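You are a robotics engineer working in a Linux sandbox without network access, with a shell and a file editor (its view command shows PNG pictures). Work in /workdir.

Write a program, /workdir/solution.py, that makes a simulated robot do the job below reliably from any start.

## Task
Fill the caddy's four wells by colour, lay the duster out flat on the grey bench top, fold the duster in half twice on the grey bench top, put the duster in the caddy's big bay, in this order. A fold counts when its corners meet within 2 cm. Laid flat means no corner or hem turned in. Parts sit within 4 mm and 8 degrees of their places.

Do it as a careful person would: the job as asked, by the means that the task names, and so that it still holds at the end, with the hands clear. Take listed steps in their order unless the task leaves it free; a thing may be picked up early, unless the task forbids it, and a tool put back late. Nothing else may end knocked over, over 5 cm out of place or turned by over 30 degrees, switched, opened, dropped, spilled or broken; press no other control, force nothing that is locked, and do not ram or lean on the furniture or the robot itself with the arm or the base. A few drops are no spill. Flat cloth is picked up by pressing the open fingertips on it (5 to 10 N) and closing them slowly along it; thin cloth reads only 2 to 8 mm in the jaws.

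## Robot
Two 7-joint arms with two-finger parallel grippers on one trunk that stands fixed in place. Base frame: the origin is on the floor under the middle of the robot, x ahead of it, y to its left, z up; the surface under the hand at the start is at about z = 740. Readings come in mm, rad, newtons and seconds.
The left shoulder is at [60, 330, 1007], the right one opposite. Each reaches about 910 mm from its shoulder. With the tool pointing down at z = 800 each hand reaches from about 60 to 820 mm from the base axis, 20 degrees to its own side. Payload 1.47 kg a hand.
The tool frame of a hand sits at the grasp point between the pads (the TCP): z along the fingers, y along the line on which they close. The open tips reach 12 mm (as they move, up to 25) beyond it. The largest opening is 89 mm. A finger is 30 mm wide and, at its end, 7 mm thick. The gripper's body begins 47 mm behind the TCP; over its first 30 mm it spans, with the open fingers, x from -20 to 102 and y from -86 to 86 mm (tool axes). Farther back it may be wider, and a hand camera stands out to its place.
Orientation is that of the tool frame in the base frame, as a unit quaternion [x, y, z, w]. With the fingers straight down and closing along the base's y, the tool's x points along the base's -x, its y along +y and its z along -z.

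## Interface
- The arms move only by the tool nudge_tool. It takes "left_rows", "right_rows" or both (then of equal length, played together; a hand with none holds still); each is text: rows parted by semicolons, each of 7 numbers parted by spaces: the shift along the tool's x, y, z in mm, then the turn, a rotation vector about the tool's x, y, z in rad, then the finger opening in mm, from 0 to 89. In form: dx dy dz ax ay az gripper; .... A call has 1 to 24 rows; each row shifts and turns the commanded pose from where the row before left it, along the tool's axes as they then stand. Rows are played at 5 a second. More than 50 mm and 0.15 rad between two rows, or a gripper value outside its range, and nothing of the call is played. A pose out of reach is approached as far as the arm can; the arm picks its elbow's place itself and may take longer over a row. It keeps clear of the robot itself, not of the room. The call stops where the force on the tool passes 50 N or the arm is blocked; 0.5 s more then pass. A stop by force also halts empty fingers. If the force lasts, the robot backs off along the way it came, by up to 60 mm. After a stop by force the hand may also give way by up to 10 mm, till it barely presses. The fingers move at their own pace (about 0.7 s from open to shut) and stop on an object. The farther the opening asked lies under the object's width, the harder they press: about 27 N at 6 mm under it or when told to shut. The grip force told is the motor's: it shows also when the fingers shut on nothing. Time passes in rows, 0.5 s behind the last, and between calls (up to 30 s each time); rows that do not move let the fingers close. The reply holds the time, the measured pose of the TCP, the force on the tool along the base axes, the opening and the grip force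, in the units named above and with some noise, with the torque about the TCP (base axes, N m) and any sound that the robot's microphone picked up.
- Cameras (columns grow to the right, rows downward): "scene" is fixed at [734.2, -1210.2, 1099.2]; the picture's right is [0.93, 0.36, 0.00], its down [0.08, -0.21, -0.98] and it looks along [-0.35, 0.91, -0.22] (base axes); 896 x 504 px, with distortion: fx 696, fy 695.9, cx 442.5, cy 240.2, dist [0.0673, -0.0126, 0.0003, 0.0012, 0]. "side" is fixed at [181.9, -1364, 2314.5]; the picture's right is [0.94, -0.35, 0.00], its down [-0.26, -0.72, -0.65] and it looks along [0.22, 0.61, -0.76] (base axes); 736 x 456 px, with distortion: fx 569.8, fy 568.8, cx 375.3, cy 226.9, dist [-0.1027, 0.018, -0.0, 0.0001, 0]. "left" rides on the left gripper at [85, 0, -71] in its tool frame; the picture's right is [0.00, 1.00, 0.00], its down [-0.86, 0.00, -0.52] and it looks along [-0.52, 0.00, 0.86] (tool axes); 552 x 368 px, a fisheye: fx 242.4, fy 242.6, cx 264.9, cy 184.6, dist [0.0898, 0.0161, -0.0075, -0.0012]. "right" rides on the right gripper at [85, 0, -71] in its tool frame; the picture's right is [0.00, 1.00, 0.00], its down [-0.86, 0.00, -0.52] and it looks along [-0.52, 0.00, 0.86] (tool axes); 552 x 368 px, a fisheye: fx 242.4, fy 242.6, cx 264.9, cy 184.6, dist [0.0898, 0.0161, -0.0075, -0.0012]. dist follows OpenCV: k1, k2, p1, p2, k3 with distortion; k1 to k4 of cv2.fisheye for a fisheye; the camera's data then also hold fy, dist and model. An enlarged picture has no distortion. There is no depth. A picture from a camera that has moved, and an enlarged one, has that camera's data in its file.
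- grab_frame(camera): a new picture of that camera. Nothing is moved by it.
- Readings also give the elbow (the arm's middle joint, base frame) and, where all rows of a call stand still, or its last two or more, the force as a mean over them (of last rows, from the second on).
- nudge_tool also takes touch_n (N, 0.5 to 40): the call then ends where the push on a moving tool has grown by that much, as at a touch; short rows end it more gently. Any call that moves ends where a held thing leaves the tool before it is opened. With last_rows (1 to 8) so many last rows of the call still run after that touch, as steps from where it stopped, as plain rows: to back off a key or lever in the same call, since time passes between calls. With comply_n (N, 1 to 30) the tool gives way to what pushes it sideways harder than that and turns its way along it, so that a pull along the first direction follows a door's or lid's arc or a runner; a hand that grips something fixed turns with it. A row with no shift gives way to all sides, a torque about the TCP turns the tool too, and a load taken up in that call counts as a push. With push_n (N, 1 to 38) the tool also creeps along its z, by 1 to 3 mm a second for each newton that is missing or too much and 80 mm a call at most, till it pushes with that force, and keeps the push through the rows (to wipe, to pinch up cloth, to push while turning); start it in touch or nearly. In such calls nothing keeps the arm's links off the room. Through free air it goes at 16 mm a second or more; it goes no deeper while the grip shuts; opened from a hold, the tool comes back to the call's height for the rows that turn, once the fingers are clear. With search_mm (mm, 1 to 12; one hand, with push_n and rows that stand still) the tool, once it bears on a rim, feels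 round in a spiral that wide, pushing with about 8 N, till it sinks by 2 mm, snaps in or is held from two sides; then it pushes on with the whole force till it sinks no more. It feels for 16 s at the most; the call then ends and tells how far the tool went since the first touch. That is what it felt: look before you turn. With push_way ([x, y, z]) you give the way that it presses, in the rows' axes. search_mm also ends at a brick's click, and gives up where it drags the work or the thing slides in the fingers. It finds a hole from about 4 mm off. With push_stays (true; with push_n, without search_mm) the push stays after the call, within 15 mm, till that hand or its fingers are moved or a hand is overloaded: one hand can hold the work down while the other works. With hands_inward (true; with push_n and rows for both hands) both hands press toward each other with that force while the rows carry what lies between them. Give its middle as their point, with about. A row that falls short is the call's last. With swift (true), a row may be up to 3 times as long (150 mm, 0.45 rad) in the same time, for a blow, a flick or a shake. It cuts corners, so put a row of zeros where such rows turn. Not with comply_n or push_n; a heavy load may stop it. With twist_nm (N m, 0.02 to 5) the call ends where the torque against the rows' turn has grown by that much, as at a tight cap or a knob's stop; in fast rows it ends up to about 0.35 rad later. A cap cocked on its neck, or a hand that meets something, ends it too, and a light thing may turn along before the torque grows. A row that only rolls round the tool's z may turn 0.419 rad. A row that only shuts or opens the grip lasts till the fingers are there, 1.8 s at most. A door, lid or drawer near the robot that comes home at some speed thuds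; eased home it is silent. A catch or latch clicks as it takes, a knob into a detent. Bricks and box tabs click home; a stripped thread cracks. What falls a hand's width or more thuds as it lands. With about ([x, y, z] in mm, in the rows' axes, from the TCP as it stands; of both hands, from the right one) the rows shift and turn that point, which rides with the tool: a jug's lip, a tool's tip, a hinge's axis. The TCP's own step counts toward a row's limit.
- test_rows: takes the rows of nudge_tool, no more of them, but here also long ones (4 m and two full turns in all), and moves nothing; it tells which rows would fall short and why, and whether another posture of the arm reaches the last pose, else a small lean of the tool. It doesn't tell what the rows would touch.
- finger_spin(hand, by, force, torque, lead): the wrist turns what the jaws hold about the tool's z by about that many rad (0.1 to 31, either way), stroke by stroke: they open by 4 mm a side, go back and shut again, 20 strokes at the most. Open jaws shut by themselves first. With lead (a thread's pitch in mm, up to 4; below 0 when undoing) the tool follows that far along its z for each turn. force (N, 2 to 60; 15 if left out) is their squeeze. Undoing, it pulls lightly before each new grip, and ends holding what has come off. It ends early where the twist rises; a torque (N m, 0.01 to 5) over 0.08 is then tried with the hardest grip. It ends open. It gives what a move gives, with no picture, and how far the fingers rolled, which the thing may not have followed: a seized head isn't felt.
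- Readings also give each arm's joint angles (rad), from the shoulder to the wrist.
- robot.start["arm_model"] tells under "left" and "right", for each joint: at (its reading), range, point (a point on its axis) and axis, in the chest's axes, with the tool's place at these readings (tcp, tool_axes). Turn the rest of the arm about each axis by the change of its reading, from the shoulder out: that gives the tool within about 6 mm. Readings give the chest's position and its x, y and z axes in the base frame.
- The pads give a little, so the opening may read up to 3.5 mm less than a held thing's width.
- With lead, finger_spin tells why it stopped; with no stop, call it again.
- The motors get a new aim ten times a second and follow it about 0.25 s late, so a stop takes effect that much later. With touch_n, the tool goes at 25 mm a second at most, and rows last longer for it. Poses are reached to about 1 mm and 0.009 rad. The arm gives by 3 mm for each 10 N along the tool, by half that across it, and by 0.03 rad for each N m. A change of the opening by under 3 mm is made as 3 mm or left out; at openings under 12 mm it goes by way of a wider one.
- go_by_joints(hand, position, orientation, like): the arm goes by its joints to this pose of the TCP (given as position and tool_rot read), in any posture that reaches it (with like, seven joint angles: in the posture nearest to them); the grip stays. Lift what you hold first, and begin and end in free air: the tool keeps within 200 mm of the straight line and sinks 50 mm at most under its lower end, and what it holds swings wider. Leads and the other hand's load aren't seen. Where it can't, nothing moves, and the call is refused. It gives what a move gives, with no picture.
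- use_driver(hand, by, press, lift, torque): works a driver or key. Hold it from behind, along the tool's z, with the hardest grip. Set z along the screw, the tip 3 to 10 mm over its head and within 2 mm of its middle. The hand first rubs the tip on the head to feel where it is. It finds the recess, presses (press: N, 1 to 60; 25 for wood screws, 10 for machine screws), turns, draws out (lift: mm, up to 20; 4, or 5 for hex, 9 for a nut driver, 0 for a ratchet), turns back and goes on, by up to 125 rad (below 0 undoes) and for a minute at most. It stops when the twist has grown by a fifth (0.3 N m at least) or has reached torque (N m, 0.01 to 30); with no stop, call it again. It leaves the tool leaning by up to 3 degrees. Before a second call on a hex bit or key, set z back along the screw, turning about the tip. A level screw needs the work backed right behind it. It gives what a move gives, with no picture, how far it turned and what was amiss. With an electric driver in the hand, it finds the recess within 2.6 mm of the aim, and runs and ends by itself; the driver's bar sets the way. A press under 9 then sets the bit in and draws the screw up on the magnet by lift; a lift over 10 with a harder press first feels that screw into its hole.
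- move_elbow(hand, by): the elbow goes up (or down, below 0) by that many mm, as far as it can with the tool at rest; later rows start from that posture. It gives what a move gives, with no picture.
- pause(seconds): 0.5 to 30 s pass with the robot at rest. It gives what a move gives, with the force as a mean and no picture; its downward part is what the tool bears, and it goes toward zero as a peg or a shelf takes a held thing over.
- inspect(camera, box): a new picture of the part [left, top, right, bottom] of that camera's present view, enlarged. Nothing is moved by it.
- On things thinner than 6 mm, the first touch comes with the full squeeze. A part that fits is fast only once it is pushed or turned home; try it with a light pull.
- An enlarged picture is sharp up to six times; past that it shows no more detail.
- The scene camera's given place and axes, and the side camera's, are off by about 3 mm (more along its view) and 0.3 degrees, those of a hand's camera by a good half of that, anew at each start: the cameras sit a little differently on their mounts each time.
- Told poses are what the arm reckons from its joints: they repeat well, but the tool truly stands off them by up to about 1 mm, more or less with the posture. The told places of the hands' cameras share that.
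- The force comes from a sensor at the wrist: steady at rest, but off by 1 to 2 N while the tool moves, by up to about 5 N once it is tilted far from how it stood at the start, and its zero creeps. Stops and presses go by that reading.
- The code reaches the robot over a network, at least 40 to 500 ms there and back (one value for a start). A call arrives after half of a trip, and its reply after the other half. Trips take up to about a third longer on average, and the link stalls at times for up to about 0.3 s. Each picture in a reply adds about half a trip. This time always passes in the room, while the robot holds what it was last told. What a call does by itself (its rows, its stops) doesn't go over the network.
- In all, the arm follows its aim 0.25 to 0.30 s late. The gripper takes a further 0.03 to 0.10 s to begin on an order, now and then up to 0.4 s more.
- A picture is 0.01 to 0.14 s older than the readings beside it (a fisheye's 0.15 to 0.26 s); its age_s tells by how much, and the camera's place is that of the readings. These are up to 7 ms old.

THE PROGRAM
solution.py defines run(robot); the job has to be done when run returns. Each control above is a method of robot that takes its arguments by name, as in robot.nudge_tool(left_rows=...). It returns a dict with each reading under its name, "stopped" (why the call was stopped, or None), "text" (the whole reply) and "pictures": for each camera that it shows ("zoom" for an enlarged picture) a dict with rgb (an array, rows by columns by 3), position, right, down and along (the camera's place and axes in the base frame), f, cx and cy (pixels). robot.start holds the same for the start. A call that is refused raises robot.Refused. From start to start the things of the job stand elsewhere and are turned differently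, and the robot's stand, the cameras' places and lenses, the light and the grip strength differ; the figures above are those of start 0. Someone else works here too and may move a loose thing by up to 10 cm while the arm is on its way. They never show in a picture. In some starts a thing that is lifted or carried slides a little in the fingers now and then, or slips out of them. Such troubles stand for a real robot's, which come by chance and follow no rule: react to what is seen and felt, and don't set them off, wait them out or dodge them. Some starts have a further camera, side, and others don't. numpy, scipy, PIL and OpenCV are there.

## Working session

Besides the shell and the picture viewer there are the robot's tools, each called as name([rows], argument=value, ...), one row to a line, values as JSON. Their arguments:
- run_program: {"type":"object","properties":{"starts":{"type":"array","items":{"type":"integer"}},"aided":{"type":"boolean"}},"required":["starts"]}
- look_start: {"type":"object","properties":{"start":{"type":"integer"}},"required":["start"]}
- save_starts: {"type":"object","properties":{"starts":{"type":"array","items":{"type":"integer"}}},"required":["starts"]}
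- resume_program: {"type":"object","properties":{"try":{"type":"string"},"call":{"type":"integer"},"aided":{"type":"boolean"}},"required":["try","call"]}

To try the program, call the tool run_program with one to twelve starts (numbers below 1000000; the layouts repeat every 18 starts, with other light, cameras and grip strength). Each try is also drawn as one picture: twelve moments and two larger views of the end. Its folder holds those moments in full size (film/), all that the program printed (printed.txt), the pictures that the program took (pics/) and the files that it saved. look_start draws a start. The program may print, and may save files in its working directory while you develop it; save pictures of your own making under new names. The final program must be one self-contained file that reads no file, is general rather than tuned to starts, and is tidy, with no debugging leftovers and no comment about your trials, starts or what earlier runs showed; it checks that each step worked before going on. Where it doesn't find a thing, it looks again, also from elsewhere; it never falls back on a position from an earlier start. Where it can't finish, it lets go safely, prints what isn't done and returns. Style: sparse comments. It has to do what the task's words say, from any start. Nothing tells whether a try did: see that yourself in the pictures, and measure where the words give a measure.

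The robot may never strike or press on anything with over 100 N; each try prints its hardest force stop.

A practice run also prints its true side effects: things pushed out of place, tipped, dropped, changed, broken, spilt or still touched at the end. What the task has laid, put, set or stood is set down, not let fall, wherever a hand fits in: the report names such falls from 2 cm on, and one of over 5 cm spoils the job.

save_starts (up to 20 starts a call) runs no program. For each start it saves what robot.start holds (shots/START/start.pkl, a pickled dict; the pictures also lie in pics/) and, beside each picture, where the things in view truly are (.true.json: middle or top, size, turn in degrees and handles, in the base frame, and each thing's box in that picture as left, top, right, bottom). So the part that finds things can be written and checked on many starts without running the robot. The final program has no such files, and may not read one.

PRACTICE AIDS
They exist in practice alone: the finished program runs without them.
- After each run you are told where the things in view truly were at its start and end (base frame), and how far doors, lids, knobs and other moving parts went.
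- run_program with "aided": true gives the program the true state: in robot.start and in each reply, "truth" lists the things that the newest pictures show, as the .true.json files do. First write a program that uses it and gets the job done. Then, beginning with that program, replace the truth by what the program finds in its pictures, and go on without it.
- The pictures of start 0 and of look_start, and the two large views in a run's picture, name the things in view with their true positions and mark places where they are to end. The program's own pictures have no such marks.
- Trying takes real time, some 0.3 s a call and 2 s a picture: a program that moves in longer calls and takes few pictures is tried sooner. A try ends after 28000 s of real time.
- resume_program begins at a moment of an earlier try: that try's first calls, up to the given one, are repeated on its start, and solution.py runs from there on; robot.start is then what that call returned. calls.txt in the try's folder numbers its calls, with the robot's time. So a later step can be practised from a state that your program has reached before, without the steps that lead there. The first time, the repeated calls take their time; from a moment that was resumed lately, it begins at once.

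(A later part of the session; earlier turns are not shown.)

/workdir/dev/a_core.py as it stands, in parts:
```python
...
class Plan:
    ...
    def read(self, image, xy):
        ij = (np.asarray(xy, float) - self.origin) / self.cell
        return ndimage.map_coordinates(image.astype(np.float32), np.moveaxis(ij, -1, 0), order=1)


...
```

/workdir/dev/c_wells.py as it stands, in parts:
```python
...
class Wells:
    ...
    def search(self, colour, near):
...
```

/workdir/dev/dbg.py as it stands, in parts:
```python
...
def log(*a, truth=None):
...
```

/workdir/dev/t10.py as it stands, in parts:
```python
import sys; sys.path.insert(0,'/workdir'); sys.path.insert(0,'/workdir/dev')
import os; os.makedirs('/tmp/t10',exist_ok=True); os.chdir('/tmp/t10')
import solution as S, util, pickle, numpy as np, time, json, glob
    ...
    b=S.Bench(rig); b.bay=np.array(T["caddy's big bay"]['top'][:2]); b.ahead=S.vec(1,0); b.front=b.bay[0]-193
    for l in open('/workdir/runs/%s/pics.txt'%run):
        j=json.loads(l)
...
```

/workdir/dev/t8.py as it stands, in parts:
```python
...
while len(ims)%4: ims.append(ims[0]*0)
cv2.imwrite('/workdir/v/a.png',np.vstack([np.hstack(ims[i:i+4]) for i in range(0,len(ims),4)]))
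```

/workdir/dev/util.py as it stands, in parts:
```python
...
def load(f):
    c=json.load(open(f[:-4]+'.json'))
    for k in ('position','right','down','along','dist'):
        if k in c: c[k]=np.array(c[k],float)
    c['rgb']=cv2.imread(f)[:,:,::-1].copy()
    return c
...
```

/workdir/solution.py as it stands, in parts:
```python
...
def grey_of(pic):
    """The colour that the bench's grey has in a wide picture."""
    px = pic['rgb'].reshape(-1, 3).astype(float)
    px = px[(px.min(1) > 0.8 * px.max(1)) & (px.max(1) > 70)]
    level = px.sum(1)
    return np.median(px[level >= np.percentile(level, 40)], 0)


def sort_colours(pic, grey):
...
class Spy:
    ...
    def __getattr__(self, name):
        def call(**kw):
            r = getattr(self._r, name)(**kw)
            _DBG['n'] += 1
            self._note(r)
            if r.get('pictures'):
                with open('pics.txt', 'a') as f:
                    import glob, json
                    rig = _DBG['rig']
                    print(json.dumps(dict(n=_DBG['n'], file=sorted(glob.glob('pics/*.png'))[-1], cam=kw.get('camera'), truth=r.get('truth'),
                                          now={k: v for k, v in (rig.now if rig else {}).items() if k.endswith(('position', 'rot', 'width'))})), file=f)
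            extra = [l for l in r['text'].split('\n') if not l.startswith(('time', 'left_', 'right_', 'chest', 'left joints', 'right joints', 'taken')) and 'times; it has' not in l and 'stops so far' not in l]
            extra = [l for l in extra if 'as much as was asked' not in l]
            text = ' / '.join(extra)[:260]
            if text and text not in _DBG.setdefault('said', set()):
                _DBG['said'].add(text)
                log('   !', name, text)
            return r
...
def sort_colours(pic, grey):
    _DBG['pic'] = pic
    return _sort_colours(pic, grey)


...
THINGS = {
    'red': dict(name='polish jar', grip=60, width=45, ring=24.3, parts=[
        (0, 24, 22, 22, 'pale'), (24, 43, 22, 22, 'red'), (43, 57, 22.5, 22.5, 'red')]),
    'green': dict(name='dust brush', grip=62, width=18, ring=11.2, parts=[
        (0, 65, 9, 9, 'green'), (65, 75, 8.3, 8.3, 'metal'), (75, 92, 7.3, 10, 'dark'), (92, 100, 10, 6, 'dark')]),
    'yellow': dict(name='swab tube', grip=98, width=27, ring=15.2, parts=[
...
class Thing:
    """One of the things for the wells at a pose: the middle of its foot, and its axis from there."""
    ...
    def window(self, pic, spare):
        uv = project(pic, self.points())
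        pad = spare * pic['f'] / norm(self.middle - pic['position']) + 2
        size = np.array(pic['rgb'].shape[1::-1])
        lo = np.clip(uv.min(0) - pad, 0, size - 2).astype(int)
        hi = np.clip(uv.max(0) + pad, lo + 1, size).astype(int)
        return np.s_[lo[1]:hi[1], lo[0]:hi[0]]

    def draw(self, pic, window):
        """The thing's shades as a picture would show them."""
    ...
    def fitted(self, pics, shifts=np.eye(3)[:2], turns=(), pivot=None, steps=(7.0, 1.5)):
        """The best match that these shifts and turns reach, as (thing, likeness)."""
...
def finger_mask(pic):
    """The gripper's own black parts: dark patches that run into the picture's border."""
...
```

run_program(starts=[0,1,2,3,4,5,6,8,9,10,15,17], aided=true)

```text
start 0: the program crashed; ended at 170 s after 93 calls; force stops 0; side effects: none; picture: runs/016_start0/film.png
truly, at the start (base frame, mm): screen spray middle [337.0, -456.0, 800.0], turned 122.0 degrees; swab tube middle [368.0, -121.0, 789.0], turned -180.0 degrees; dust brush middle [317.0, -123.0, 790.0], turned -99.0 degrees; polish jar middle [344.0, -540.0, 768.0], turned 64.0 degrees; duster middle [518.0, 184.0, 758.0], its own corners [[518.0, 269.0, 756.0], [561.0, 202.0, 741.0], [414.0, 86.0, 741.0], [501.0, 249.0, 751.0]], 25% lying open; grey bench top top [635.0, -30.0, 740.0], turned -90.0 degrees; caddy's big bay top [488.0, -375.0, 744.0], turned -90.0 degrees; cleaning caddy middle [520.0, -375.0, 755.0], turned -90.0 degrees; scrap tray middle [475.0, -748.0, 752.0], turned 0.0 degrees
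truly, at the end (base frame, mm): screen spray middle [337.0, -456.0, 800.0], turned 122.0 degrees; swab tube middle [982.0, -291.0, 753.0], turned -175.0 degrees; dust brush middle [317.0, -123.0, 790.0], turned -99.0 degrees; polish jar middle [631.0, -438.0, 772.0], turned 9.0 degrees; duster middle [518.0, 184.0, 758.0], its own corners [[518.0, 269.0, 756.0], [561.0, 202.0, 741.0], [414.0, 86.0, 741.0], [501.0, 249.0, 751.0]], 25% lying open; grey bench top top [635.0, -30.0, 740.0], turned -90.0 degrees; caddy's big bay top [505.0, -369.0, 744.0], turned -91.0 degrees; cleaning caddy middle [537.0, -369.0, 755.0], turned -91.0 degrees
Traceback (most recent call last):
  File "solution.py", line 1026, in run
    Wells(rig, bench).fill()
    ~~~~~~~~~~~~~~~~~~~~~~^^
  File "solution.py", line 1015, in fill
    self.search(colour, self.rig.pose('right')[0][:2])
    ~~~~~~~~~~~^^^^^^^^^^^^^^^^^^^^^^^^^^^^^^^^^^^^^^^
  File "solution.py", line 792, in search
    raise GiveUp('the %s was not found' % THINGS[colour]['name'])
<run_path>.GiveUp: the swab tube was not found

start 1: the program ran to its end; ended at 142 s after 82 calls; force stops 0; side effects: none; picture: runs/016_start1/film.png
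truly, at the start (base frame, mm): screen spray middle [566.0, 109.0, 800.0], turned -114.0 degrees; swab tube middle [375.0, -103.0, 789.0], turned 167.0 degrees; dust brush middle [388.0, 96.0, 790.0], turned -101.0 degrees; polish jar middle [462.0, -364.0, 768.0], turned -142.0 degrees; duster middle [506.0, 381.0, 758.0], its own corners [[535.0, 467.0, 741.0], [573.0, 402.0, 748.0], [392.0, 319.0, 741.0], [487.0, 444.0, 741.0]], 24% lying open; grey bench top top [685.0, 170.0, 740.0], turned -90.0 degrees; caddy's big bay top [538.0, -175.0, 744.0], turned -90.0 degrees; cleaning caddy middle [570.0, -175.0, 755.0], turned -90.0 degrees
truly, at the end (base frame, mm): screen spray middle [668.0, -99.0, 804.0], turned -155.0 degrees; swab tube middle [669.0, -147.0, 793.0], turned 130.0 degrees; dust brush middle [668.0, -188.0, 794.0], turned -152.0 degrees; polish jar middle [670.0, -239.0, 772.0], turned -137.0 degrees; duster middle [506.0, 381.0, 758.0], its own corners [[535.0, 467.0, 741.0], [573.0, 402.0, 748.0], [392.0, 319.0, 741.0], [487.0, 444.0, 741.0]], 24% lying open; grey bench top top [685.0, 170.0, 740.0], turned -90.0 degrees; caddy's big bay top [539.0, -173.0, 744.0], turned -90.0 degrees; cleaning caddy middle [571.0, -172.0, 755.0], turned -90.0 degrees

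start 2: the program ran to its end; ended at 123 s after 81 calls; force stops 0; side effects: none; picture: runs/016_start2/film.png
truly, at the start (base frame, mm): screen spray middle [371.0, -402.0, 800.0], turned -107.0 degrees; swab tube middle [371.0, -26.0, 789.0], turned 13.0 degrees; dust brush middle [448.0, -37.0, 790.0], turned -114.0 degrees; polish jar middle [354.0, 47.0, 768.0], turned 89.0 degrees; duster middle [443.0, 373.0, 760.0], its own corners [[432.0, 479.0, 741.0], [487.0, 405.0, 748.0], [377.0, 259.0, 741.0], [414.0, 422.0, 743.0]], 24% lying open; grey bench top top [635.0, 120.0, 740.0], turned -90.0 degrees; caddy's big bay top [488.0, -225.0, 744.0], turned -90.0 degrees; cleaning caddy middle [520.0, -225.0, 755.0], turned -90.0 degrees
truly, at the end (base frame, mm): screen spray middle [619.0, -153.0, 804.0], turned -12.0 degrees; swab tube middle [618.0, -201.0, 793.0], turned -32.0 degrees; dust brush middle [551.0, -244.0, 767.0], turned -83.0 degrees; polish jar middle [619.0, -293.0, 772.0], turned 8.0 degrees; duster middle [443.0, 373.0, 760.0], its own corners [[432.0, 479.0, 741.0], [487.0, 405.0, 748.0], [377.0, 259.0, 741.0], [414.0, 422.0, 743.0]], 24% lying open; grey bench top top [635.0, 120.0, 740.0], turned -90.0 degrees; caddy's big bay top [489.0, -225.0, 744.0], turned -90.0 degrees; cleaning caddy middle [521.0, -225.0, 755.0], turned -90.0 degrees

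start 3: the program ran to its end; ended at 154 s after 96 calls; force stops 0; side effects: none; picture: runs/016_start3/film.png
truly, at the start (base frame, mm): screen spray middle [540.0, -475.0, 800.0], turned -111.0 degrees; swab tube middle [541.0, -168.0, 789.0], turned 96.0 degrees; dust brush middle [439.0, -160.0, 790.0], turned -111.0 degrees; polish jar middle [446.0, -286.0, 768.0], turned -95.0 degrees; duster middle [620.0, 327.0, 763.0], its own corners [[626.0, 426.0, 746.0], [672.0, 351.0, 743.0], [528.0, 239.0, 741.0], [592.0, 375.0, 781.0]], 17% lying open; grey bench top top [735.0, 20.0, 740.0], turned -90.0 degrees; caddy's big bay top [588.0, -325.0, 744.0], turned -90.0 degrees; cleaning caddy middle [620.0, -325.0, 755.0], turned -90.0 degrees
truly, at the end (base frame, mm): screen spray middle [732.0, -252.0, 804.0], turned -95.0 degrees; swab tube middle [734.0, -299.0, 793.0], turned 77.0 degrees; dust brush middle [739.0, -340.0, 794.0], turned -136.0 degrees; polish jar middle [737.0, -389.0, 782.0], turned -94.0 degrees; duster middle [620.0, 327.0, 763.0], its own corners [[626.0, 426.0, 746.0], [672.0, 351.0, 743.0], [528.0, 239.0, 741.0], [592.0, 375.0, 781.0]], 17% lying open; grey bench top top [735.0, 20.0, 740.0], turned -90.0 degrees; caddy's big bay top [609.0, -332.0, 744.0], turned -86.0 degrees; cleaning caddy middle [640.0, -329.0, 755.0], turned -86.0 degrees

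start 4: the program crashed; ended at 117 s after 50 calls; force stops 0; side effects: cd polish is still touched; picture: runs/016_start4/film.png
truly, at the start (base frame, mm): screen spray middle [446.0, -302.0, 800.0], turned 163.0 degrees; swab tube middle [599.0, -120.0, 789.0], turned -100.0 degrees; dust brush middle [576.0, -69.0, 790.0], turned -128.0 degrees; polish jar middle [436.0, -18.0, 768.0], turned -1.0 degrees; duster middle [532.0, 388.0, 763.0], its own corners [[545.0, 486.0, 741.0], [590.0, 412.0, 742.0], [426.0, 300.0, 741.0], [521.0, 433.0, 797.0]], 18% lying open; grey bench top top [735.0, 70.0, 740.0], turned -90.0 degrees; caddy's big bay top [588.0, -275.0, 744.0], turned -90.0 degrees; cleaning caddy middle [620.0, -275.0, 755.0], turned -90.0 degrees
truly, at the end (base frame, mm): screen spray middle [446.0, -302.0, 800.0], turned 163.0 degrees; swab tube middle [599.0, -120.0, 789.0], turned -100.0 degrees; dust brush middle [576.0, -69.0, 790.0], turned -128.0 degrees; polish jar middle [684.0, -26.0, 1055.0], turned -42.0 degrees; duster middle [532.0, 388.0, 763.0], its own corners [[545.0, 486.0, 741.0], [590.0, 412.0, 742.0], [426.0, 300.0, 741.0], [521.0, 433.0, 797.0]], 18% lying open; grey bench top top [735.0, 70.0, 740.0], turned -90.0 degrees; caddy's big bay top [605.0, -279.0, 744.0], turned -89.0 degrees; cleaning caddy middle [636.0, -278.0, 755.0], turned -89.0 degrees
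Traceback (most recent call last):
  File "solution.py", line 1026, in run
    Wells(rig, bench).fill()
    ~~~~~~~~~~~~~~~~~~~~~~^^
  File "solution.py", line 1015, in fill
    self.search(colour, self.rig.pose('right')[0][:2])
    ~~~~~~~~~~~^^^^^^^^^^^^^^^^^^^^^^^^^^^^^^^^^^^^^^^
  File "solution.py", line 792, in search
    raise GiveUp('the %s was not found' % THINGS[colour]['name'])
<run_path>.GiveUp: the polish jar was not found

start 5: the program crashed; ended at 104 s after 54 calls; force stops 0; side effects: cd polish is still touched; picture: runs/016_start5/film.png
truly, at the start (base frame, mm): screen spray middle [431.0, -284.0, 800.0], turned -145.0 degrees; swab tube middle [548.0, -404.0, 789.0], turned -22.0 degrees; dust brush middle [455.0, -135.0, 790.0], turned -103.0 degrees; polish jar middle [532.0, -22.0, 768.0], turned 9.0 degrees; duster middle [590.0, 300.0, 760.0], its own corners [[593.0, 408.0, 741.0], [645.0, 334.0, 745.0], [521.0, 185.0, 741.0], [557.0, 359.0, 742.0]], 25% lying open; grey bench top top [735.0, 120.0, 740.0], turned -90.0 degrees; caddy's big bay top [589.0, -225.0, 744.0], turned -90.0 degrees; cleaning caddy middle [620.0, -225.0, 755.0], turned -90.0 degrees
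truly, at the end (base frame, mm): screen spray middle [431.0, -284.0, 800.0], turned -145.0 degrees; swab tube middle [548.0, -404.0, 789.0], turned -22.0 degrees; dust brush middle [455.0, -135.0, 790.0], turned -103.0 degrees; polish jar middle [681.0, 24.0, 1054.0], turned -31.0 degrees; duster middle [590.0, 300.0, 760.0], its own corners [[593.0, 408.0, 741.0], [645.0, 334.0, 745.0], [521.0, 185.0, 741.0], [557.0, 359.0, 742.0]], 25% lying open; grey bench top top [735.0, 120.0, 740.0], turned -90.0 degrees; caddy's big bay top [622.0, -232.0, 744.0], turned -85.0 degrees; cleaning caddy middle [653.0, -229.0, 755.0], turned -85.0 degrees
Traceback (most recent call last):
  File "solution.py", line 1026, in run
    Wells(rig, bench).fill()
    ~~~~~~~~~~~~~~~~~~~~~~^^
  File "solution.py", line 1015, in fill
    self.search(colour, self.rig.pose('right')[0][:2])
    ~~~~~~~~~~~^^^^^^^^^^^^^^^^^^^^^^^^^^^^^^^^^^^^^^^
  File "solution.py", line 792, in search
    raise GiveUp('the %s was not found' % THINGS[colour]['name'])
<run_path>.GiveUp: the polish jar was not found

start 6: the program ran to its end; ended at 242 s after 126 calls; force stops 0; side effects: none; picture: runs/016_start6/film.png
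truly, at the start (base frame, mm): screen spray middle [516.0, -205.0, 800.0], turned -105.0 degrees; swab tube middle [574.0, -26.0, 789.0], turned -76.0 degrees; dust brush middle [637.0, -53.0, 790.0], turned -124.0 degrees; polish jar middle [535.0, -364.0, 768.0], turned -99.0 degrees; duster middle [666.0, 370.0, 761.0], its own corners [[684.0, 479.0, 748.0], [723.0, 392.0, 744.0], [567.0, 286.0, 741.0], [638.0, 406.0, 786.0]], 18% lying open; grey bench top top [835.0, 70.0, 740.0], turned -90.0 degrees; caddy's big bay top [688.0, -275.0, 744.0], turned -90.0 degrees
truly, at the end (base frame, mm): screen spray middle [839.0, -201.0, 804.0], turned -120.0 degrees; swab tube middle [841.0, -249.0, 793.0], turned -105.0 degrees; dust brush middle [841.0, -290.0, 794.0], turned -80.0 degrees; polish jar middle [839.0, -341.0, 782.0], turned -95.0 degrees; duster middle [666.0, 370.0, 761.0], its own corners [[684.0, 479.0, 748.0], [723.0, 392.0, 744.0], [567.0, 286.0, 741.0], [638.0, 406.0, 786.0]], 18% lying open; grey bench top top [835.0, 70.0, 740.0], turned -90.0 degrees; caddy's big bay top [712.0, -279.0, 744.0], turned -88.0 degrees; cleaning caddy middle [744.0, -277.0, 755.0], turned -88.0 degrees

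start 8: the program ran to its end; ended at 107 s after 76 calls; force stops 0; side effects: none; picture: runs/016_start8/film.png
truly, at the start (base frame, mm): screen spray middle [492.0, -357.0, 800.0], turned 153.0 degrees; swab tube middle [437.0, 70.0, 789.0], turned -46.0 degrees; dust brush middle [427.0, -100.0, 790.0], turned -77.0 degrees; polish jar middle [513.0, 111.0, 768.0], turned -4.0 degrees; duster middle [623.0, 407.0, 763.0], its own corners [[648.0, 505.0, 745.0], [681.0, 422.0, 743.0], [524.0, 328.0, 741.0], [613.0, 468.0, 742.0]], 23% lying open; grey bench top top [735.0, 170.0, 740.0], turned -90.0 degrees; caddy's big bay top [588.0, -175.0, 744.0], turned -90.0 degrees; cleaning caddy middle [620.0, -175.0, 755.0], turned -90.0 degrees
truly, at the end (base frame, mm): screen spray middle [717.0, -102.0, 804.0], turned 156.0 degrees; swab tube middle [718.0, -150.0, 793.0], turned -92.0 degrees; dust brush middle [433.0, -147.0, 750.0], turned 124.0 degrees; polish jar middle [718.0, -241.0, 772.0], turned -48.0 degrees; duster middle [623.0, 407.0, 763.0], its own corners [[648.0, 505.0, 745.0], [681.0, 422.0, 743.0], [524.0, 328.0, 741.0], [613.0, 468.0, 742.0]], 23% lying open; grey bench top top [735.0, 170.0, 740.0], turned -90.0 degrees; caddy's big bay top [589.0, -175.0, 744.0], turned -90.0 degrees; cleaning caddy middle [620.0, -175.0, 755.0], turned -90.0 degrees

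start 9: the program ran to its end; ended at 154 s after 107 calls; force stops 0; side effects: none; picture: runs/016_start9/film.png
truly, at the start (base frame, mm): screen spray middle [447.0, -119.0, 800.0], turned 83.0 degrees; swab tube middle [594.0, -116.0, 789.0], turned 49.0 degrees; dust brush middle [509.0, -175.0, 790.0], turned -83.0 degrees; polish jar middle [435.0, -305.0, 768.0], turned 42.0 degrees; duster middle [614.0, 326.0, 761.0], its own corners [[638.0, 425.0, 741.0], [677.0, 342.0, 750.0], [513.0, 245.0, 741.0], [598.0, 388.0, 741.0]], 24% lying open; grey bench top top [735.0, 20.0, 740.0], turned -90.0 degrees; caddy's big bay top [588.0, -325.0, 744.0], turned -90.0 degrees; cleaning caddy middle [620.0, -325.0, 755.0], turned -90.0 degrees
truly, at the end (base frame, mm): screen spray middle [717.0, -254.0, 804.0], turned 55.0 degrees; swab tube middle [717.0, -300.0, 793.0], turned 28.0 degrees; dust brush middle [509.0, -175.0, 790.0], turned -83.0 degrees; polish jar middle [426.0, -329.0, 762.0], turned 91.0 degrees; duster middle [614.0, 326.0, 761.0], its own corners [[638.0, 425.0, 741.0], [677.0, 342.0, 750.0], [513.0, 245.0, 741.0], [598.0, 388.0, 741.0]], 24% lying open; grey bench top top [735.0, 20.0, 740.0], turned -90.0 degrees; caddy's big bay top [588.0, -325.0, 744.0], turned -90.0 degrees; cleaning caddy middle [620.0, -325.0, 755.0], turned -90.0 degrees

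start 10: the program ran to its end; ended at 128 s after 87 calls; force stops 0; side effects: none; picture: runs/016_start10/film.png
truly, at the start (base frame, mm): screen spray middle [465.0, -185.0, 800.0], turned 169.0 degrees; swab tube middle [502.0, -354.0, 789.0], turned -119.0 degrees; dust brush middle [549.0, -124.0, 790.0], turned -59.0 degrees; polish jar middle [514.0, -554.0, 768.0], turned -10.0 degrees; duster middle [594.0, 250.0, 761.0], its own corners [[607.0, 351.0, 741.0], [644.0, 279.0, 748.0], [522.0, 130.0, 741.0], [567.0, 310.0, 741.0]], 25% lying open; grey bench top top [785.0, -30.0, 740.0], turned -90.0 degrees; caddy's big bay top [638.0, -375.0, 744.0], turned -90.0 degrees
truly, at the end (base frame, mm): screen spray middle [767.0, -303.0, 804.0], turned 148.0 degrees; swab tube middle [767.0, -349.0, 793.0], turned -116.0 degrees; dust brush middle [549.0, -124.0, 790.0], turned -59.0 degrees; polish jar middle [767.0, -441.0, 772.0], turned 15.0 degrees; duster middle [594.0, 250.0, 761.0], its own corners [[607.0, 351.0, 741.0], [644.0, 279.0, 748.0], [522.0, 130.0, 741.0], [567.0, 310.0, 741.0]], 25% lying open; grey bench top top [785.0, -30.0, 740.0], turned -90.0 degrees; caddy's big bay top [638.0, -375.0, 744.0], turned -90.0 degrees; cleaning caddy middle [669.0, -375.0, 755.0], turned -90.0 degrees

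start 15: the program ran to its end; ended at 113 s after 73 calls; force stops 0; side effects: none; picture: runs/016_start15/film.png
truly, at the start (base frame, mm): screen spray middle [488.0, -541.0, 800.0], turned 26.0 degrees; swab tube middle [562.0, -182.0, 789.0], turned -115.0 degrees; dust brush middle [593.0, -109.0, 790.0], turned -73.0 degrees; polish jar middle [537.0, -101.0, 768.0], turned 7.0 degrees; duster middle [681.0, 301.0, 763.0], its own corners [[687.0, 413.0, 745.0], [737.0, 333.0, 745.0], [617.0, 189.0, 741.0], [641.0, 355.0, 741.0]], 25% lying open; grey bench top top [785.0, 20.0, 740.0], turned -90.0 degrees; caddy's big bay top [638.0, -325.0, 744.0], turned -90.0 degrees; cleaning caddy middle [670.0, -325.0, 755.0], turned -90.0 degrees
truly, at the end (base frame, mm): screen spray middle [774.0, -252.0, 804.0], turned 53.0 degrees; swab tube middle [776.0, -302.0, 793.0], turned -131.0 degrees; dust brush middle [651.0, -128.0, 750.0], turned -110.0 degrees; polish jar middle [774.0, -391.0, 783.0], turned 44.0 degrees; duster middle [681.0, 301.0, 763.0], its own corners [[687.0, 413.0, 745.0], [737.0, 333.0, 745.0], [617.0, 189.0, 741.0], [641.0, 355.0, 741.0]], 25% lying open; grey bench top top [785.0, 20.0, 740.0], turned -90.0 degrees; caddy's big bay top [649.0, -329.0, 744.0], turned -88.0 degrees; cleaning caddy middle [680.0, -328.0, 755.0], turned -88.0 degrees

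start 17: the program ran to its end; ended at 120 s after 79 calls; force stops 0; side effects: none; picture: runs/016_start17/film.png
truly, at the start (base frame, mm): screen spray middle [500.0, -417.0, 800.0], turned -86.0 degrees; swab tube middle [454.0, -198.0, 789.0], turned 37.0 degrees; dust brush middle [428.0, -71.0, 790.0], turned -52.0 degrees; polish jar middle [522.0, 6.0, 768.0], turned -8.0 degrees; duster middle [565.0, 372.0, 761.0], its own corners [[534.0, 457.0, 742.0], [608.0, 423.0, 745.0], [517.0, 247.0, 741.0], [519.0, 424.0, 742.0]], 25% lying open; grey bench top top [735.0, 70.0, 740.0], turned -90.0 degrees; caddy's big bay top [588.0, -275.0, 744.0], turned -90.0 degrees; cleaning caddy middle [620.0, -275.0, 755.0], turned -90.0 degrees
truly, at the end (base frame, mm): screen spray middle [715.0, -204.0, 804.0], turned -76.0 degrees; swab tube middle [713.0, -250.0, 793.0], turned 18.0 degrees; dust brush middle [715.0, -291.0, 794.0], turned -87.0 degrees; polish jar middle [713.0, -342.0, 772.0], turned -45.0 degrees; duster middle [565.0, 372.0, 761.0], its own corners [[534.0, 457.0, 742.0], [608.0, 423.0, 745.0], [517.0, 247.0, 741.0], [519.0, 424.0, 742.0]], 25% lying open; grey bench top top [735.0, 70.0, 740.0], turned -90.0 degrees; caddy's big bay top [585.0, -274.0, 744.0], turned -90.0 degrees; cleaning caddy middle [617.0, -274.0, 755.0], turned -90.0 degrees
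```

```bash
cd /workdir; for s in 3 4 8; do echo == $s; grep -v -E "sight|bay |grasp |gripped" runs/016_start$s/log.txt | sed 's/ [0-9]*w\]/]/; s/; the commanded pose.*//' | cut -c1-175 | head -27; done
```

```text
== 3
[10 15s] inspect [ 444.8 -283.1  768.5] [0. 0. 1.] 0.91 1 | TRUE 446,-286,768 0
[13 19s] between fingers [-0.5 -0.4] 0.89
[15 24s] carried 42.0 None 44.8 (221.2 -332.1 1257.1)
[16 24s] in hand 0.88 0.93 [-0. -3. -0.] [-5.  -3.   0.6] [ 7.8 -0.3 56.5] told [ 637.5 -388.   810.1] | TRUE 639,-388,810 0
[16 24s] well [ 715.1 -388.6] 1.00 [-0.8 -1. ]
[17 27s] carried 42.0 None 44.8 (205.9 -334.0 1265.9)
[18 27s] in hand 0.92 0.92 [ 0.  -0.1 -0. ] [-0.6  0.1 -0.7] [ 1.4  0.3 57. ] told [ 637.5 -388.1  810.4] | TRUE 640,-391,813 8
[18 27s] well [ 715.4 -388.8] 1.00 [-0.5 -1.1]
[23 34s] lowered 24.3 [-0.6  0.4  0.1]
[24 34s]    ! nudge_tool the right tool went since the first touch: [-0.9, 1.7, -8.7] / stopped in row 4 (right hand): it sank and bears again, or is held from two sides
[24 41s] searched 15.7 [ 0.   1.4 -8.6] [-2.2  0.8  6.3]
[25 44s] carried 42.0 None 44.8 (205.9 -336.0 1266.0)
[26 44s] in hand 0.83 0.88 [-0.   0.5  0. ] [5.6 0.5 1.1] [-4.9  0.1 56.8] told [ 637.8 -388.3  810.3] | TRUE 644,-392,814 22
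[26 44s] well [ 726.7 -386.1] 1.00 [11.3  2.7]
[31 51s] lowered 20.8 [-0.6  0.2  0.4]
[32 51s]    ! nudge_tool the right tool went since the first touch: [-0.8, 1.2, -10.3] / stopped in row 4 (right hand): it sank and bears again, or is held from two sides
[32 58s] searched 10.5 [ -0.5   1.4 -10.3] [-2.5  0.4  6. ]
[35 61s] seated? [1.1 1.4] 0.77 | TRUE 738,-386,782 44
[41 68s] inspect [ 437.3 -158.1  790. ] [0. 0. 1.] 0.65 2 | TRUE 439,-160,790 0
[44 73s] between fingers [1.4 0.6] 0.82
[46 78s] carried 42.0 None 18.0 (204.9 -327.0 1266.8)
[47 78s] in hand 0.57 0.74 [-0.  -2.8 -0. ] [-8.4 -1.7  6.4] [ 0.2 -0.2 57. ] told [ 637.7 -338.1  831.3] | TRUE 637,-338,832 0
[47 78s] well [ 736.6 -333.8] 1.00 [20.8  4.3]
[52 86s] lowered 20.5 [0.1 0.5 0.1]
[53 86s]    ! nudge_tool the right tool went since the first touch: [-3.6, -3.8, -25.9] / stopped in row 4 (right hand): it sank and bears again, or is held from two sides
[53 96s] searched -5.38 [ -2.7  -3.9 -25.9] [-0.6  0.8  6.2]
[56 99s] seated? [ 2.4 -3.1] 0.73 | TRUE 740,-340,794 0
== 4
[10 18s] inspect [437.4 -18.5 768.5] [0. 0. 1.] 0.97 1 | TRUE 436,-18,768 0
[13 23s] between fingers [-1.8 -0.9] 0.94
[15 29s] carried 42.0 None 44.8 (205.9 -323.8 1265.9)
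[16 29s] in hand 0.92 0.96 [-0.   0.4  0. ] [ 3.   0.4 -3.5] [ 2.8 -0.1 56.9] told [ 639.5 -344.1  810.7] | TRUE 641,-344,811 0
[16 29s] well [ 719.7 -342.3] 1.00 [0.3 1.3]
[19 35s] lowered 30.1 [ 0.  -0.4  0.2]
[20 35s]    ! nudge_tool the right tool went since the first touch: [2.3, -1.8, -7.3] / stopped in row 4 (right hand): it sank and bears again, or is held from two sides
[20 50s] searched 22.6 [ 2.2 -1.6 -7.5] [-1.2  0.2  6.7]
[21 52s] carried 42.0 None 44.5 (207.9 -322.0 1265.1)
[22 52s] in hand 0.81 0.93 [ 0.  -0.2  0. ] [11.  -0.2 -1.1] [-3.8 -0.2 56.9] told [ 642.2 -343.3  810.7] | TRUE 649,-343,812 16
[22 52s] well [ 733.9 -342.2] 1.00 [14.1  0.1]
[23 55s] carried 42.0 None 44.5 (210.0 -319.9 1263.7)
[24 55s] in hand 0.93 0.93 [-0.   0.4 -0. ] [-0.3  0.4 -0.5] [-0.  -0.2 57. ] told [ 642.3 -342.1  810.5] | TRUE 641,-342,806 13
[24 55s] well [ 734.3 -342.4] 1.00 [14.5 -0.1]
[28 62s] lowered 30.1 [-0.5 -0.3 -0.1]
[29 62s]    ! nudge_tool the right tool went since the first touch: [-4.2, 2.0, -13.7]
[29 80s] searched 16.3 [ -3.8   2.  -13.8] [-1.  -0.1  6.4]
[30 82s] carried 42.0 None 44.2 (221.9 -320.2 1255.9)
[31 82s] in hand 0.77 0.82 [0.  0.2 0. ] [ 2.6 -0.3  3.8] [-2.1  0.  57. ] told [ 654.3 -343.3  804.4] | TRUE 659,-343,804 32
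[31 82s] well [ 732.  -342.8] 1.00 [-2.3 -0.4]
[36 91s] lowered 25.6 [-0.8 -0.3 -0.1]
[37 91s]    ! nudge_tool the right tool went since the first touch: [-6.2, -1.4, -7.1] / stopped in row 4 (right hand): it sank and bears again, or is held from two sides
[37 96s] searched 18.6 [-6.1 -1.4 -7. ] [-2.8 -0.2  6. ]
== 8
[10 16s] inspect [514.2 110.1 768.5] [0. 0. 1.] 0.95 1 | TRUE 513,111,768 0
[13 19s] between fingers [-0.5  0.8] 0.94
[15 25s] carried 42.0 None 44.9 (224.9 -322.9 1255.0)
[16 25s] in hand 0.92 0.94 [-0.   0.3 -0. ] [-4.1  0.2 -1.6] [ 7.6  0.1 56.5] told [ 640.5 -241.4  810.8] | TRUE 641,-242,811 0
[16 25s] well [ 717.7 -241.8] 1.00 [0.7 0.2]
[21 33s] lowered 3.95 [0.  0.2 0.1]
[24 36s] seated? [0.6 1.2] 0.92 | TRUE 718,-241,772 0
[28 40s] inspect [ 428.7 -100.2  790. ] [0. 0. 1.] 0.66 2 | TRUE 427,-100,790 0
[31 46s] between fingers [-0.3 -0.1] 0.84
[33 47s]    ! nudge_tool stopped in row 5 (right hand): the held thing left the tool
[33 49s] carried 42.0 stopped in row 5 (right hand): the held thing left the tool; the comma 9.20 (122.9 -309.9 1297.1)
[40 57s] inspect [437.4  69.5 789. ] [0. 0. 1.] 0.93 1 | TRUE 437,70,789 0
[45 63s] between fingers [ 0.9 -0. ] 0.94
[47 68s] carried 42.0 None 26.8 (214.2 -327.1 1261.9)
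[48 68s] in hand 0.93 0.95 [-0.   0.2  0. ] [-2.1  0.2 -1.2] [ 1.3  0.2 57. ] told [ 640.4 -150.3  831.5] | TRUE 640,-150,831 0
[48 68s] well [ 717.6 -150.4] 1.00 [0.2 0.4]
[53 76s] lowered 4.04 [ 0.3 -0.3  0. ]
[56 79s] seated? [1.2 0.1] 0.89 | TRUE 718,-150,793 0
[58 81s] inspect [ 492.2 -356.6  800. ] [0. 0. 1.] 0.82 1 | TRUE 492,-357,800 0
[63 88s] between fingers [ 0.4 -1.1] 0.90
[65 94s] carried 42.0 None 34.1 (236.1 -321.1 1247.1)
[66 94s] in hand 0.87 0.90 [0.  0.6 0. ] [-1.5  0.5  1.8] [-0.1  0.1 57. ] told [ 640.5 -102.8  840.2] | TRUE 640,-103,840 0
[66 94s] well [ 717.8 -103.5] 1.00 [ 0.2 -0.7]
[71 102s] lowered 4.49 [ 0.3 -0.1 -0.1]
[74 105s] seated? [-0.8  1.6] 0.68 | TRUE 717,-102,804 0
```

```bash
cd /workdir; for s in 0 1 2 3 4 5 6 8 9 10 15 17; do echo -n "== $s: "; python3 - $s <<'E'
import sys,re
L=open(f'/workdir/runs/016_start{sys.argv[1]}/log.txt').read().split('\n')
fresh=False;out=[]
for l in L:
    if 'gripped' in l: fresh=True; out.append('| w'+l.split()[4][:2]+' F'+l.split()[5][:2])
    if 'left the tool' in l and '!' in l: out.append('SLIP@'+re.search(r'row (\d+)',l)[1]+' '+l.split()[0])
    if 'not taken' in l: out.append('NT')
    if 'inspect' in l and float(l.split('|')[0].split()[-2])<0.62: out.append('insp'+l.split('|')[0].split()[-2])
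    if 'in hand' in l and fresh:
        fresh=False
        t=[float(v) for v in re.search(r'told \[(.*?)\]',l)[1].split()]; m=re.search(r'TRUE (\S+) (\S+)',l)
        out.append('%s t%s'%([round(float(a)-b) for a,b in zip(m[1].split(','),t)],m[2]))
print(' '.join(out))
E
done
```

```text
== 0: | w44 F26 [-1, 0, 0] t0 insp0.49 insp0.58 insp0.47 | w26 F26 [-2, 0, 0] t1 insp0.17
== 1: | w44 F27 [0, 0, 0] t0 | w18 F19 [-1, 0, 0] t0 | w26 F27 [0, 1, 0] t1 | w34 F27 [0, 0, 0] t1
== 2: | w44 F23 [1, 0, 0] t0 | w17 F17 [0, 1, 0] t0 | w26 F23 [0, 0, 1] t0 | w33 F23 [-1, 0, -3] t0
== 3: | w44 F22 [2, 0, 0] t0 | w18 F19 [-1, 0, 1] t0 | w26 F22 [1, -1, 1] t2 | w34 F22 [1, 0, 0] t1
== 4: | w44 F27 [2, 0, 0] t0
== 5: | w44 F22 [1, 0, 0] t0
== 6: | w44 F17 [-1, 0, 0] t0 | w18 F19 [-2, 0, 0] t0 NT NT | w26 F16 [-1, 0, 0] t1 | w33 F19 [-1, 0, 0] t0
== 8: | w44 F21 [0, -1, 0] t0 | w17 F20 SLIP@5 [33 | w26 F22 [0, 0, 0] t0 | w34 F21 [0, 0, 0] t0
== 9: | w44 F22 SLIP@8 [18 NT NT NT | w26 F22 [2, 0, 0] t0 | w33 F22 [0, 1, 0] t0
== 10: | w44 F21 [0, 0, 0] t0 insp0.60 insp0.58 | w26 F25 [0, -1, 0] t1 | w33 F27 [0, -1, 0] t2
== 15: | w44 F16 [-2, 1, 0] t0 | w26 F19 [0, 1, 0] t1 | w33 F17 [-1, 0, 0] t0
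== 17: | w45 F27 [-1, 1, 0] t0 | w18 F18 [-2, 1, 1] t0 | w26 F27 [-1, 0, 0] t0 | w33 F27 [-1, 1, 0] t0
```

```bash
cd /workdir; f() { echo == $1; grep -v -E "sight|bay |gripped" runs/016_start$1/log.txt | sed 's/ [0-9]*w\]/]/; s/; the commanded pose.*//' | cut -c1-165 | sed -n "$2"; }; f 2 9,20p; f 15 '/^\[3[0-9]/p'; f 9 1,12p; f 6 '/not taken/{p}'; f 0 '/inspect/p'
```

```text
== 2
[30 45s] inspect [448.2 -36.9 790. ] [0. 0. 1.] 0.71 2 | TRUE 448,-37,790 0
[30 45s] grasp 23.4 17.0
[34 52s] between fingers [-0.3 -0. ] 0.84
[36 57s] carried 42.0 None 17.9 (142.1 -312.0 1293.2)
[37 57s] in hand 0.74 0.89 [ 0.  -1.5 -0. ] [-18.5  -0.9  25.2] [-6.5 -0.2 56.6] told [ 538.9 -241.6  831.9] | TRUE 539,-241,832 0
[37 57s] well [ 618.8 -241.4] 1.00 [1.4 0.1]
[38 60s] carried 42.0 None 17.9 (153.8 -310.1 1289.1)
[39 60s] in hand 0.86 0.87 [-0.  -0.2 -0. ] [-5.8 -0.5  9. ] [-4.3  0.  56.8] told [ 539.8 -240.4  832.2] | TRUE 559,-241,860 7
[39 60s] well [ 618.6 -241.3] 1.00 [1.1 0.3]
[43 67s] lowered 3.01 [ 0.5 -0.2 -0.1]
[46 70s] seated? [-61.3  -0.9] 0.47 | TRUE 551,-244,767 110
[51 76s] inspect [370.6 -25.5 789. ] [0. 0. 1.] 0.94 1 | TRUE 371,-26,789 0
== 15
[31 50s] lowered 20.9 [-0.5  0.2  1.2]
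[32 50s]    ! nudge_tool the right tool went since the first touch: [-5.0, 0.6, -14.5] / stopped in row 4 (right hand): it sank and bears again, or is held from two 
[32 56s] searched 6.17 [ -5.    0.8 -14.7] [-2.8  0.7  6.5]
[35 59s] seated? [-2.8  1.5] 0.79 | TRUE 774,-391,783 41
[39 64s] inspect [ 562.  -180.1  789. ] [0. 0. 1.] 0.90 1 | TRUE 562,-182,789 0
[39 64s] grasp 43.0 16.6
== 9
[10 16s] inspect [ 434.  -305.7  768.5] [0. 0. 1.] 0.95 1 | TRUE 435,-305,768 0
[10 16s] grasp 35.7 3.70
[16 23s] between fingers [-0.1 -0.7] 0.94
[18 25s]    ! nudge_tool stopped in row 8 (right hand): the held thing left the tool
[18 27s] carried 42.0 stopped in row 8 (right hand): the held thing left the tool; the comma 36.4 (128.1 -328.0 1296.9)
[25 35s] inspect [ 426.  -329.3  762.8] [-1.  -0.  -0.1] 0.82 2 | TRUE 426,-329,762 89
[29 40s] inspect [ 509.5 -175.7  790. ] [0. 0. 1.] 0.68 2 | TRUE 509,-175,790 0
[29 40s] grasp 24.6 68.9
[33 46s] between fingers [-0.2 -0.3] 0.45
[33 46s] not taken None
[45 61s] inspect [ 509.5 -175.9  790. ] [0. 0. 1.] 0.70 2 | TRUE 509,-175,790 0
[45 61s] grasp 24.7 68.9
== 6
[67 139s] not taken None
[80 163s] not taken None
== 0
[10 16s] inspect [ 345.1 -538.2  768.5] [0. 0. 1.] 0.96 1 | TRUE 344,-540,768 0
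[29 46s] inspect [ 318.1 -121.8  790. ] [0. 0. 1.] 0.49 1 | TRUE 317,-123,790 0
[39 61s] inspect [ 318.1 -123.1  790. ] [0. 0. 1.] 0.58 2 | TRUE 317,-123,790 0
[43 66s] inspect [ 318.1 -121.5  790. ] [0. 0. 1.] 0.47 1 | TRUE 317,-123,790 0
[51 78s] inspect [ 369.6 -120.6  789. ] [0. 0. 1.] 0.94 1 | TRUE 368,-121,789 0
[81 152s] inspect [ 638.2 -344.9  792.5] [0. 0. 1.] 0.17 1 | TRUE 838,-299,753 90
```

```bash
cd /workdir; grep -E "grasp|carried|sight green" runs/016_start15/log.txt | cut -c1-120 | head -8; cat > dev/t11.py <<'E'
import sys; sys.path.insert(0,'/workdir'); sys.path.insert(0,'/workdir/dev')
import os; os.makedirs('/tmp/t10',exist_ok=True); os.chdir('/tmp/t10')
import solution as S, util, pickle, numpy as np, time, json, glob, cv2
class R: pass
def get(run,n):
    rigs=get.__dict__.setdefault('r',{})
    P='/workdir/runs/%s/'%run
    for l in open(P+'pics.txt'):
        j=json.loads(l)
        if j['n']==n:
            g=S.grey_of(util.load(P+'pics/000_%s.png'%j['cam']))
            return S.sort_colours(util.load(P+j['file']),g),{t['name']:t for t in j['truth']},j
if __name__=='__main__':
    ims=[];ms=[]
    colour=sys.argv[1]
    for a in sys.argv[2:]:
        run,n=a.split(':'); pic,T,j=get(run,int(n))
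        t=T[S.THINGS[colour]['name']]
        th=S.Thing(colour,np.array(t['centre'])-[0,0,S.THINGS[colour]['parts'][-1][1]/2])
        th,sc=th.fitted([pic]); w=th.window(pic,10); d=th.draw(pic,w)
        im=pic['rgb'][w][...,::-1].copy(); m=np.zeros_like(im)
        m[pic['masks'][colour][w]]=(0,200,0); m[pic['masks']['dark'][w]]=(0,0,200); m[S.finger_mask(pic)[w]]=(90,90,90)
        e=(d!=np.roll(d,1,0))|(d!=np.roll(d,1,1)); m[e]=255; im[e&(np.indices(e.shape).sum(0)%6<2)]=(255,0,255)
        s=300/max(im.shape[:2]); c=np.zeros((600,210,3),np.uint8)
        for k,x in enumerate((im,m)):
            x=cv2.resize(x,None,fx=s,fy=s,interpolation=cv2.INTER_AREA)[:300]; o=max(0,(x.shape[1]-210)//2); x=x[:,o:o+210]; c[300*k:300*k+x.shape[0],:x.shape[1]]=x
        cv2.putText(c,'%.2f'%sc,(2,16),0,.6,(0,255,255),1); ims.append(c)
    cv2.imwrite('/workdir/v/a.png',np.hstack(ims))
E
python3 - <<'E'
import json
for r in ('016_start0','016_start9','016_start2'):
    print(r,[d['n'] for d in map(json.loads,open(f'/workdir/runs/{r}/pics.txt'))][:22])
E
python3 dev/t11.py green 016_start0:29 016_start9:27 016_start9:29 016_start9:33 016_start2:28 016_start2:34 016_start2:37
```

```text
[8 13s 24w] sight green [ 762.9 -334.4] [0. 0. 1.] 0.05
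[10 16s 29w] grasp 27.5 -34.4
[18 29s 52w] carried 42.0 None 44.8 (229.9 -409.9 1238.2)
[20 31s 59w] carried 42.0 None 44.8 (227.2 -407.0 1241.0)
[27 45s 87w] carried 42.0 None 44.8 (227.1 -405.0 1242.1)
[37 62s 118w] sight green [ 650.2 -125.1] [ 0.9 -0.4  0. ] 0.77
[39 64s 122w] grasp 43.0 16.6
[46 74s 138w] carried 42.0 None 26.6 (224.9 -388.9 1247.9)
016_start0 [4, 6, 8, 10, 14, 17, 25, 27, 29, 31, 33, 35, 37, 39, 41, 43, 45, 47, 49, 51, 55, 58]
016_start9 [4, 6, 8, 10, 16, 21, 23, 25, 27, 29, 33, 37, 39, 41, 43, 45, 49, 53, 55, 57, 59, 61]
016_start2 [4, 6, 8, 10, 13, 16, 24, 26, 28, 30, 34, 37, 39, 46, 49, 51, 54, 57, 65, 67, 71, 74]
```

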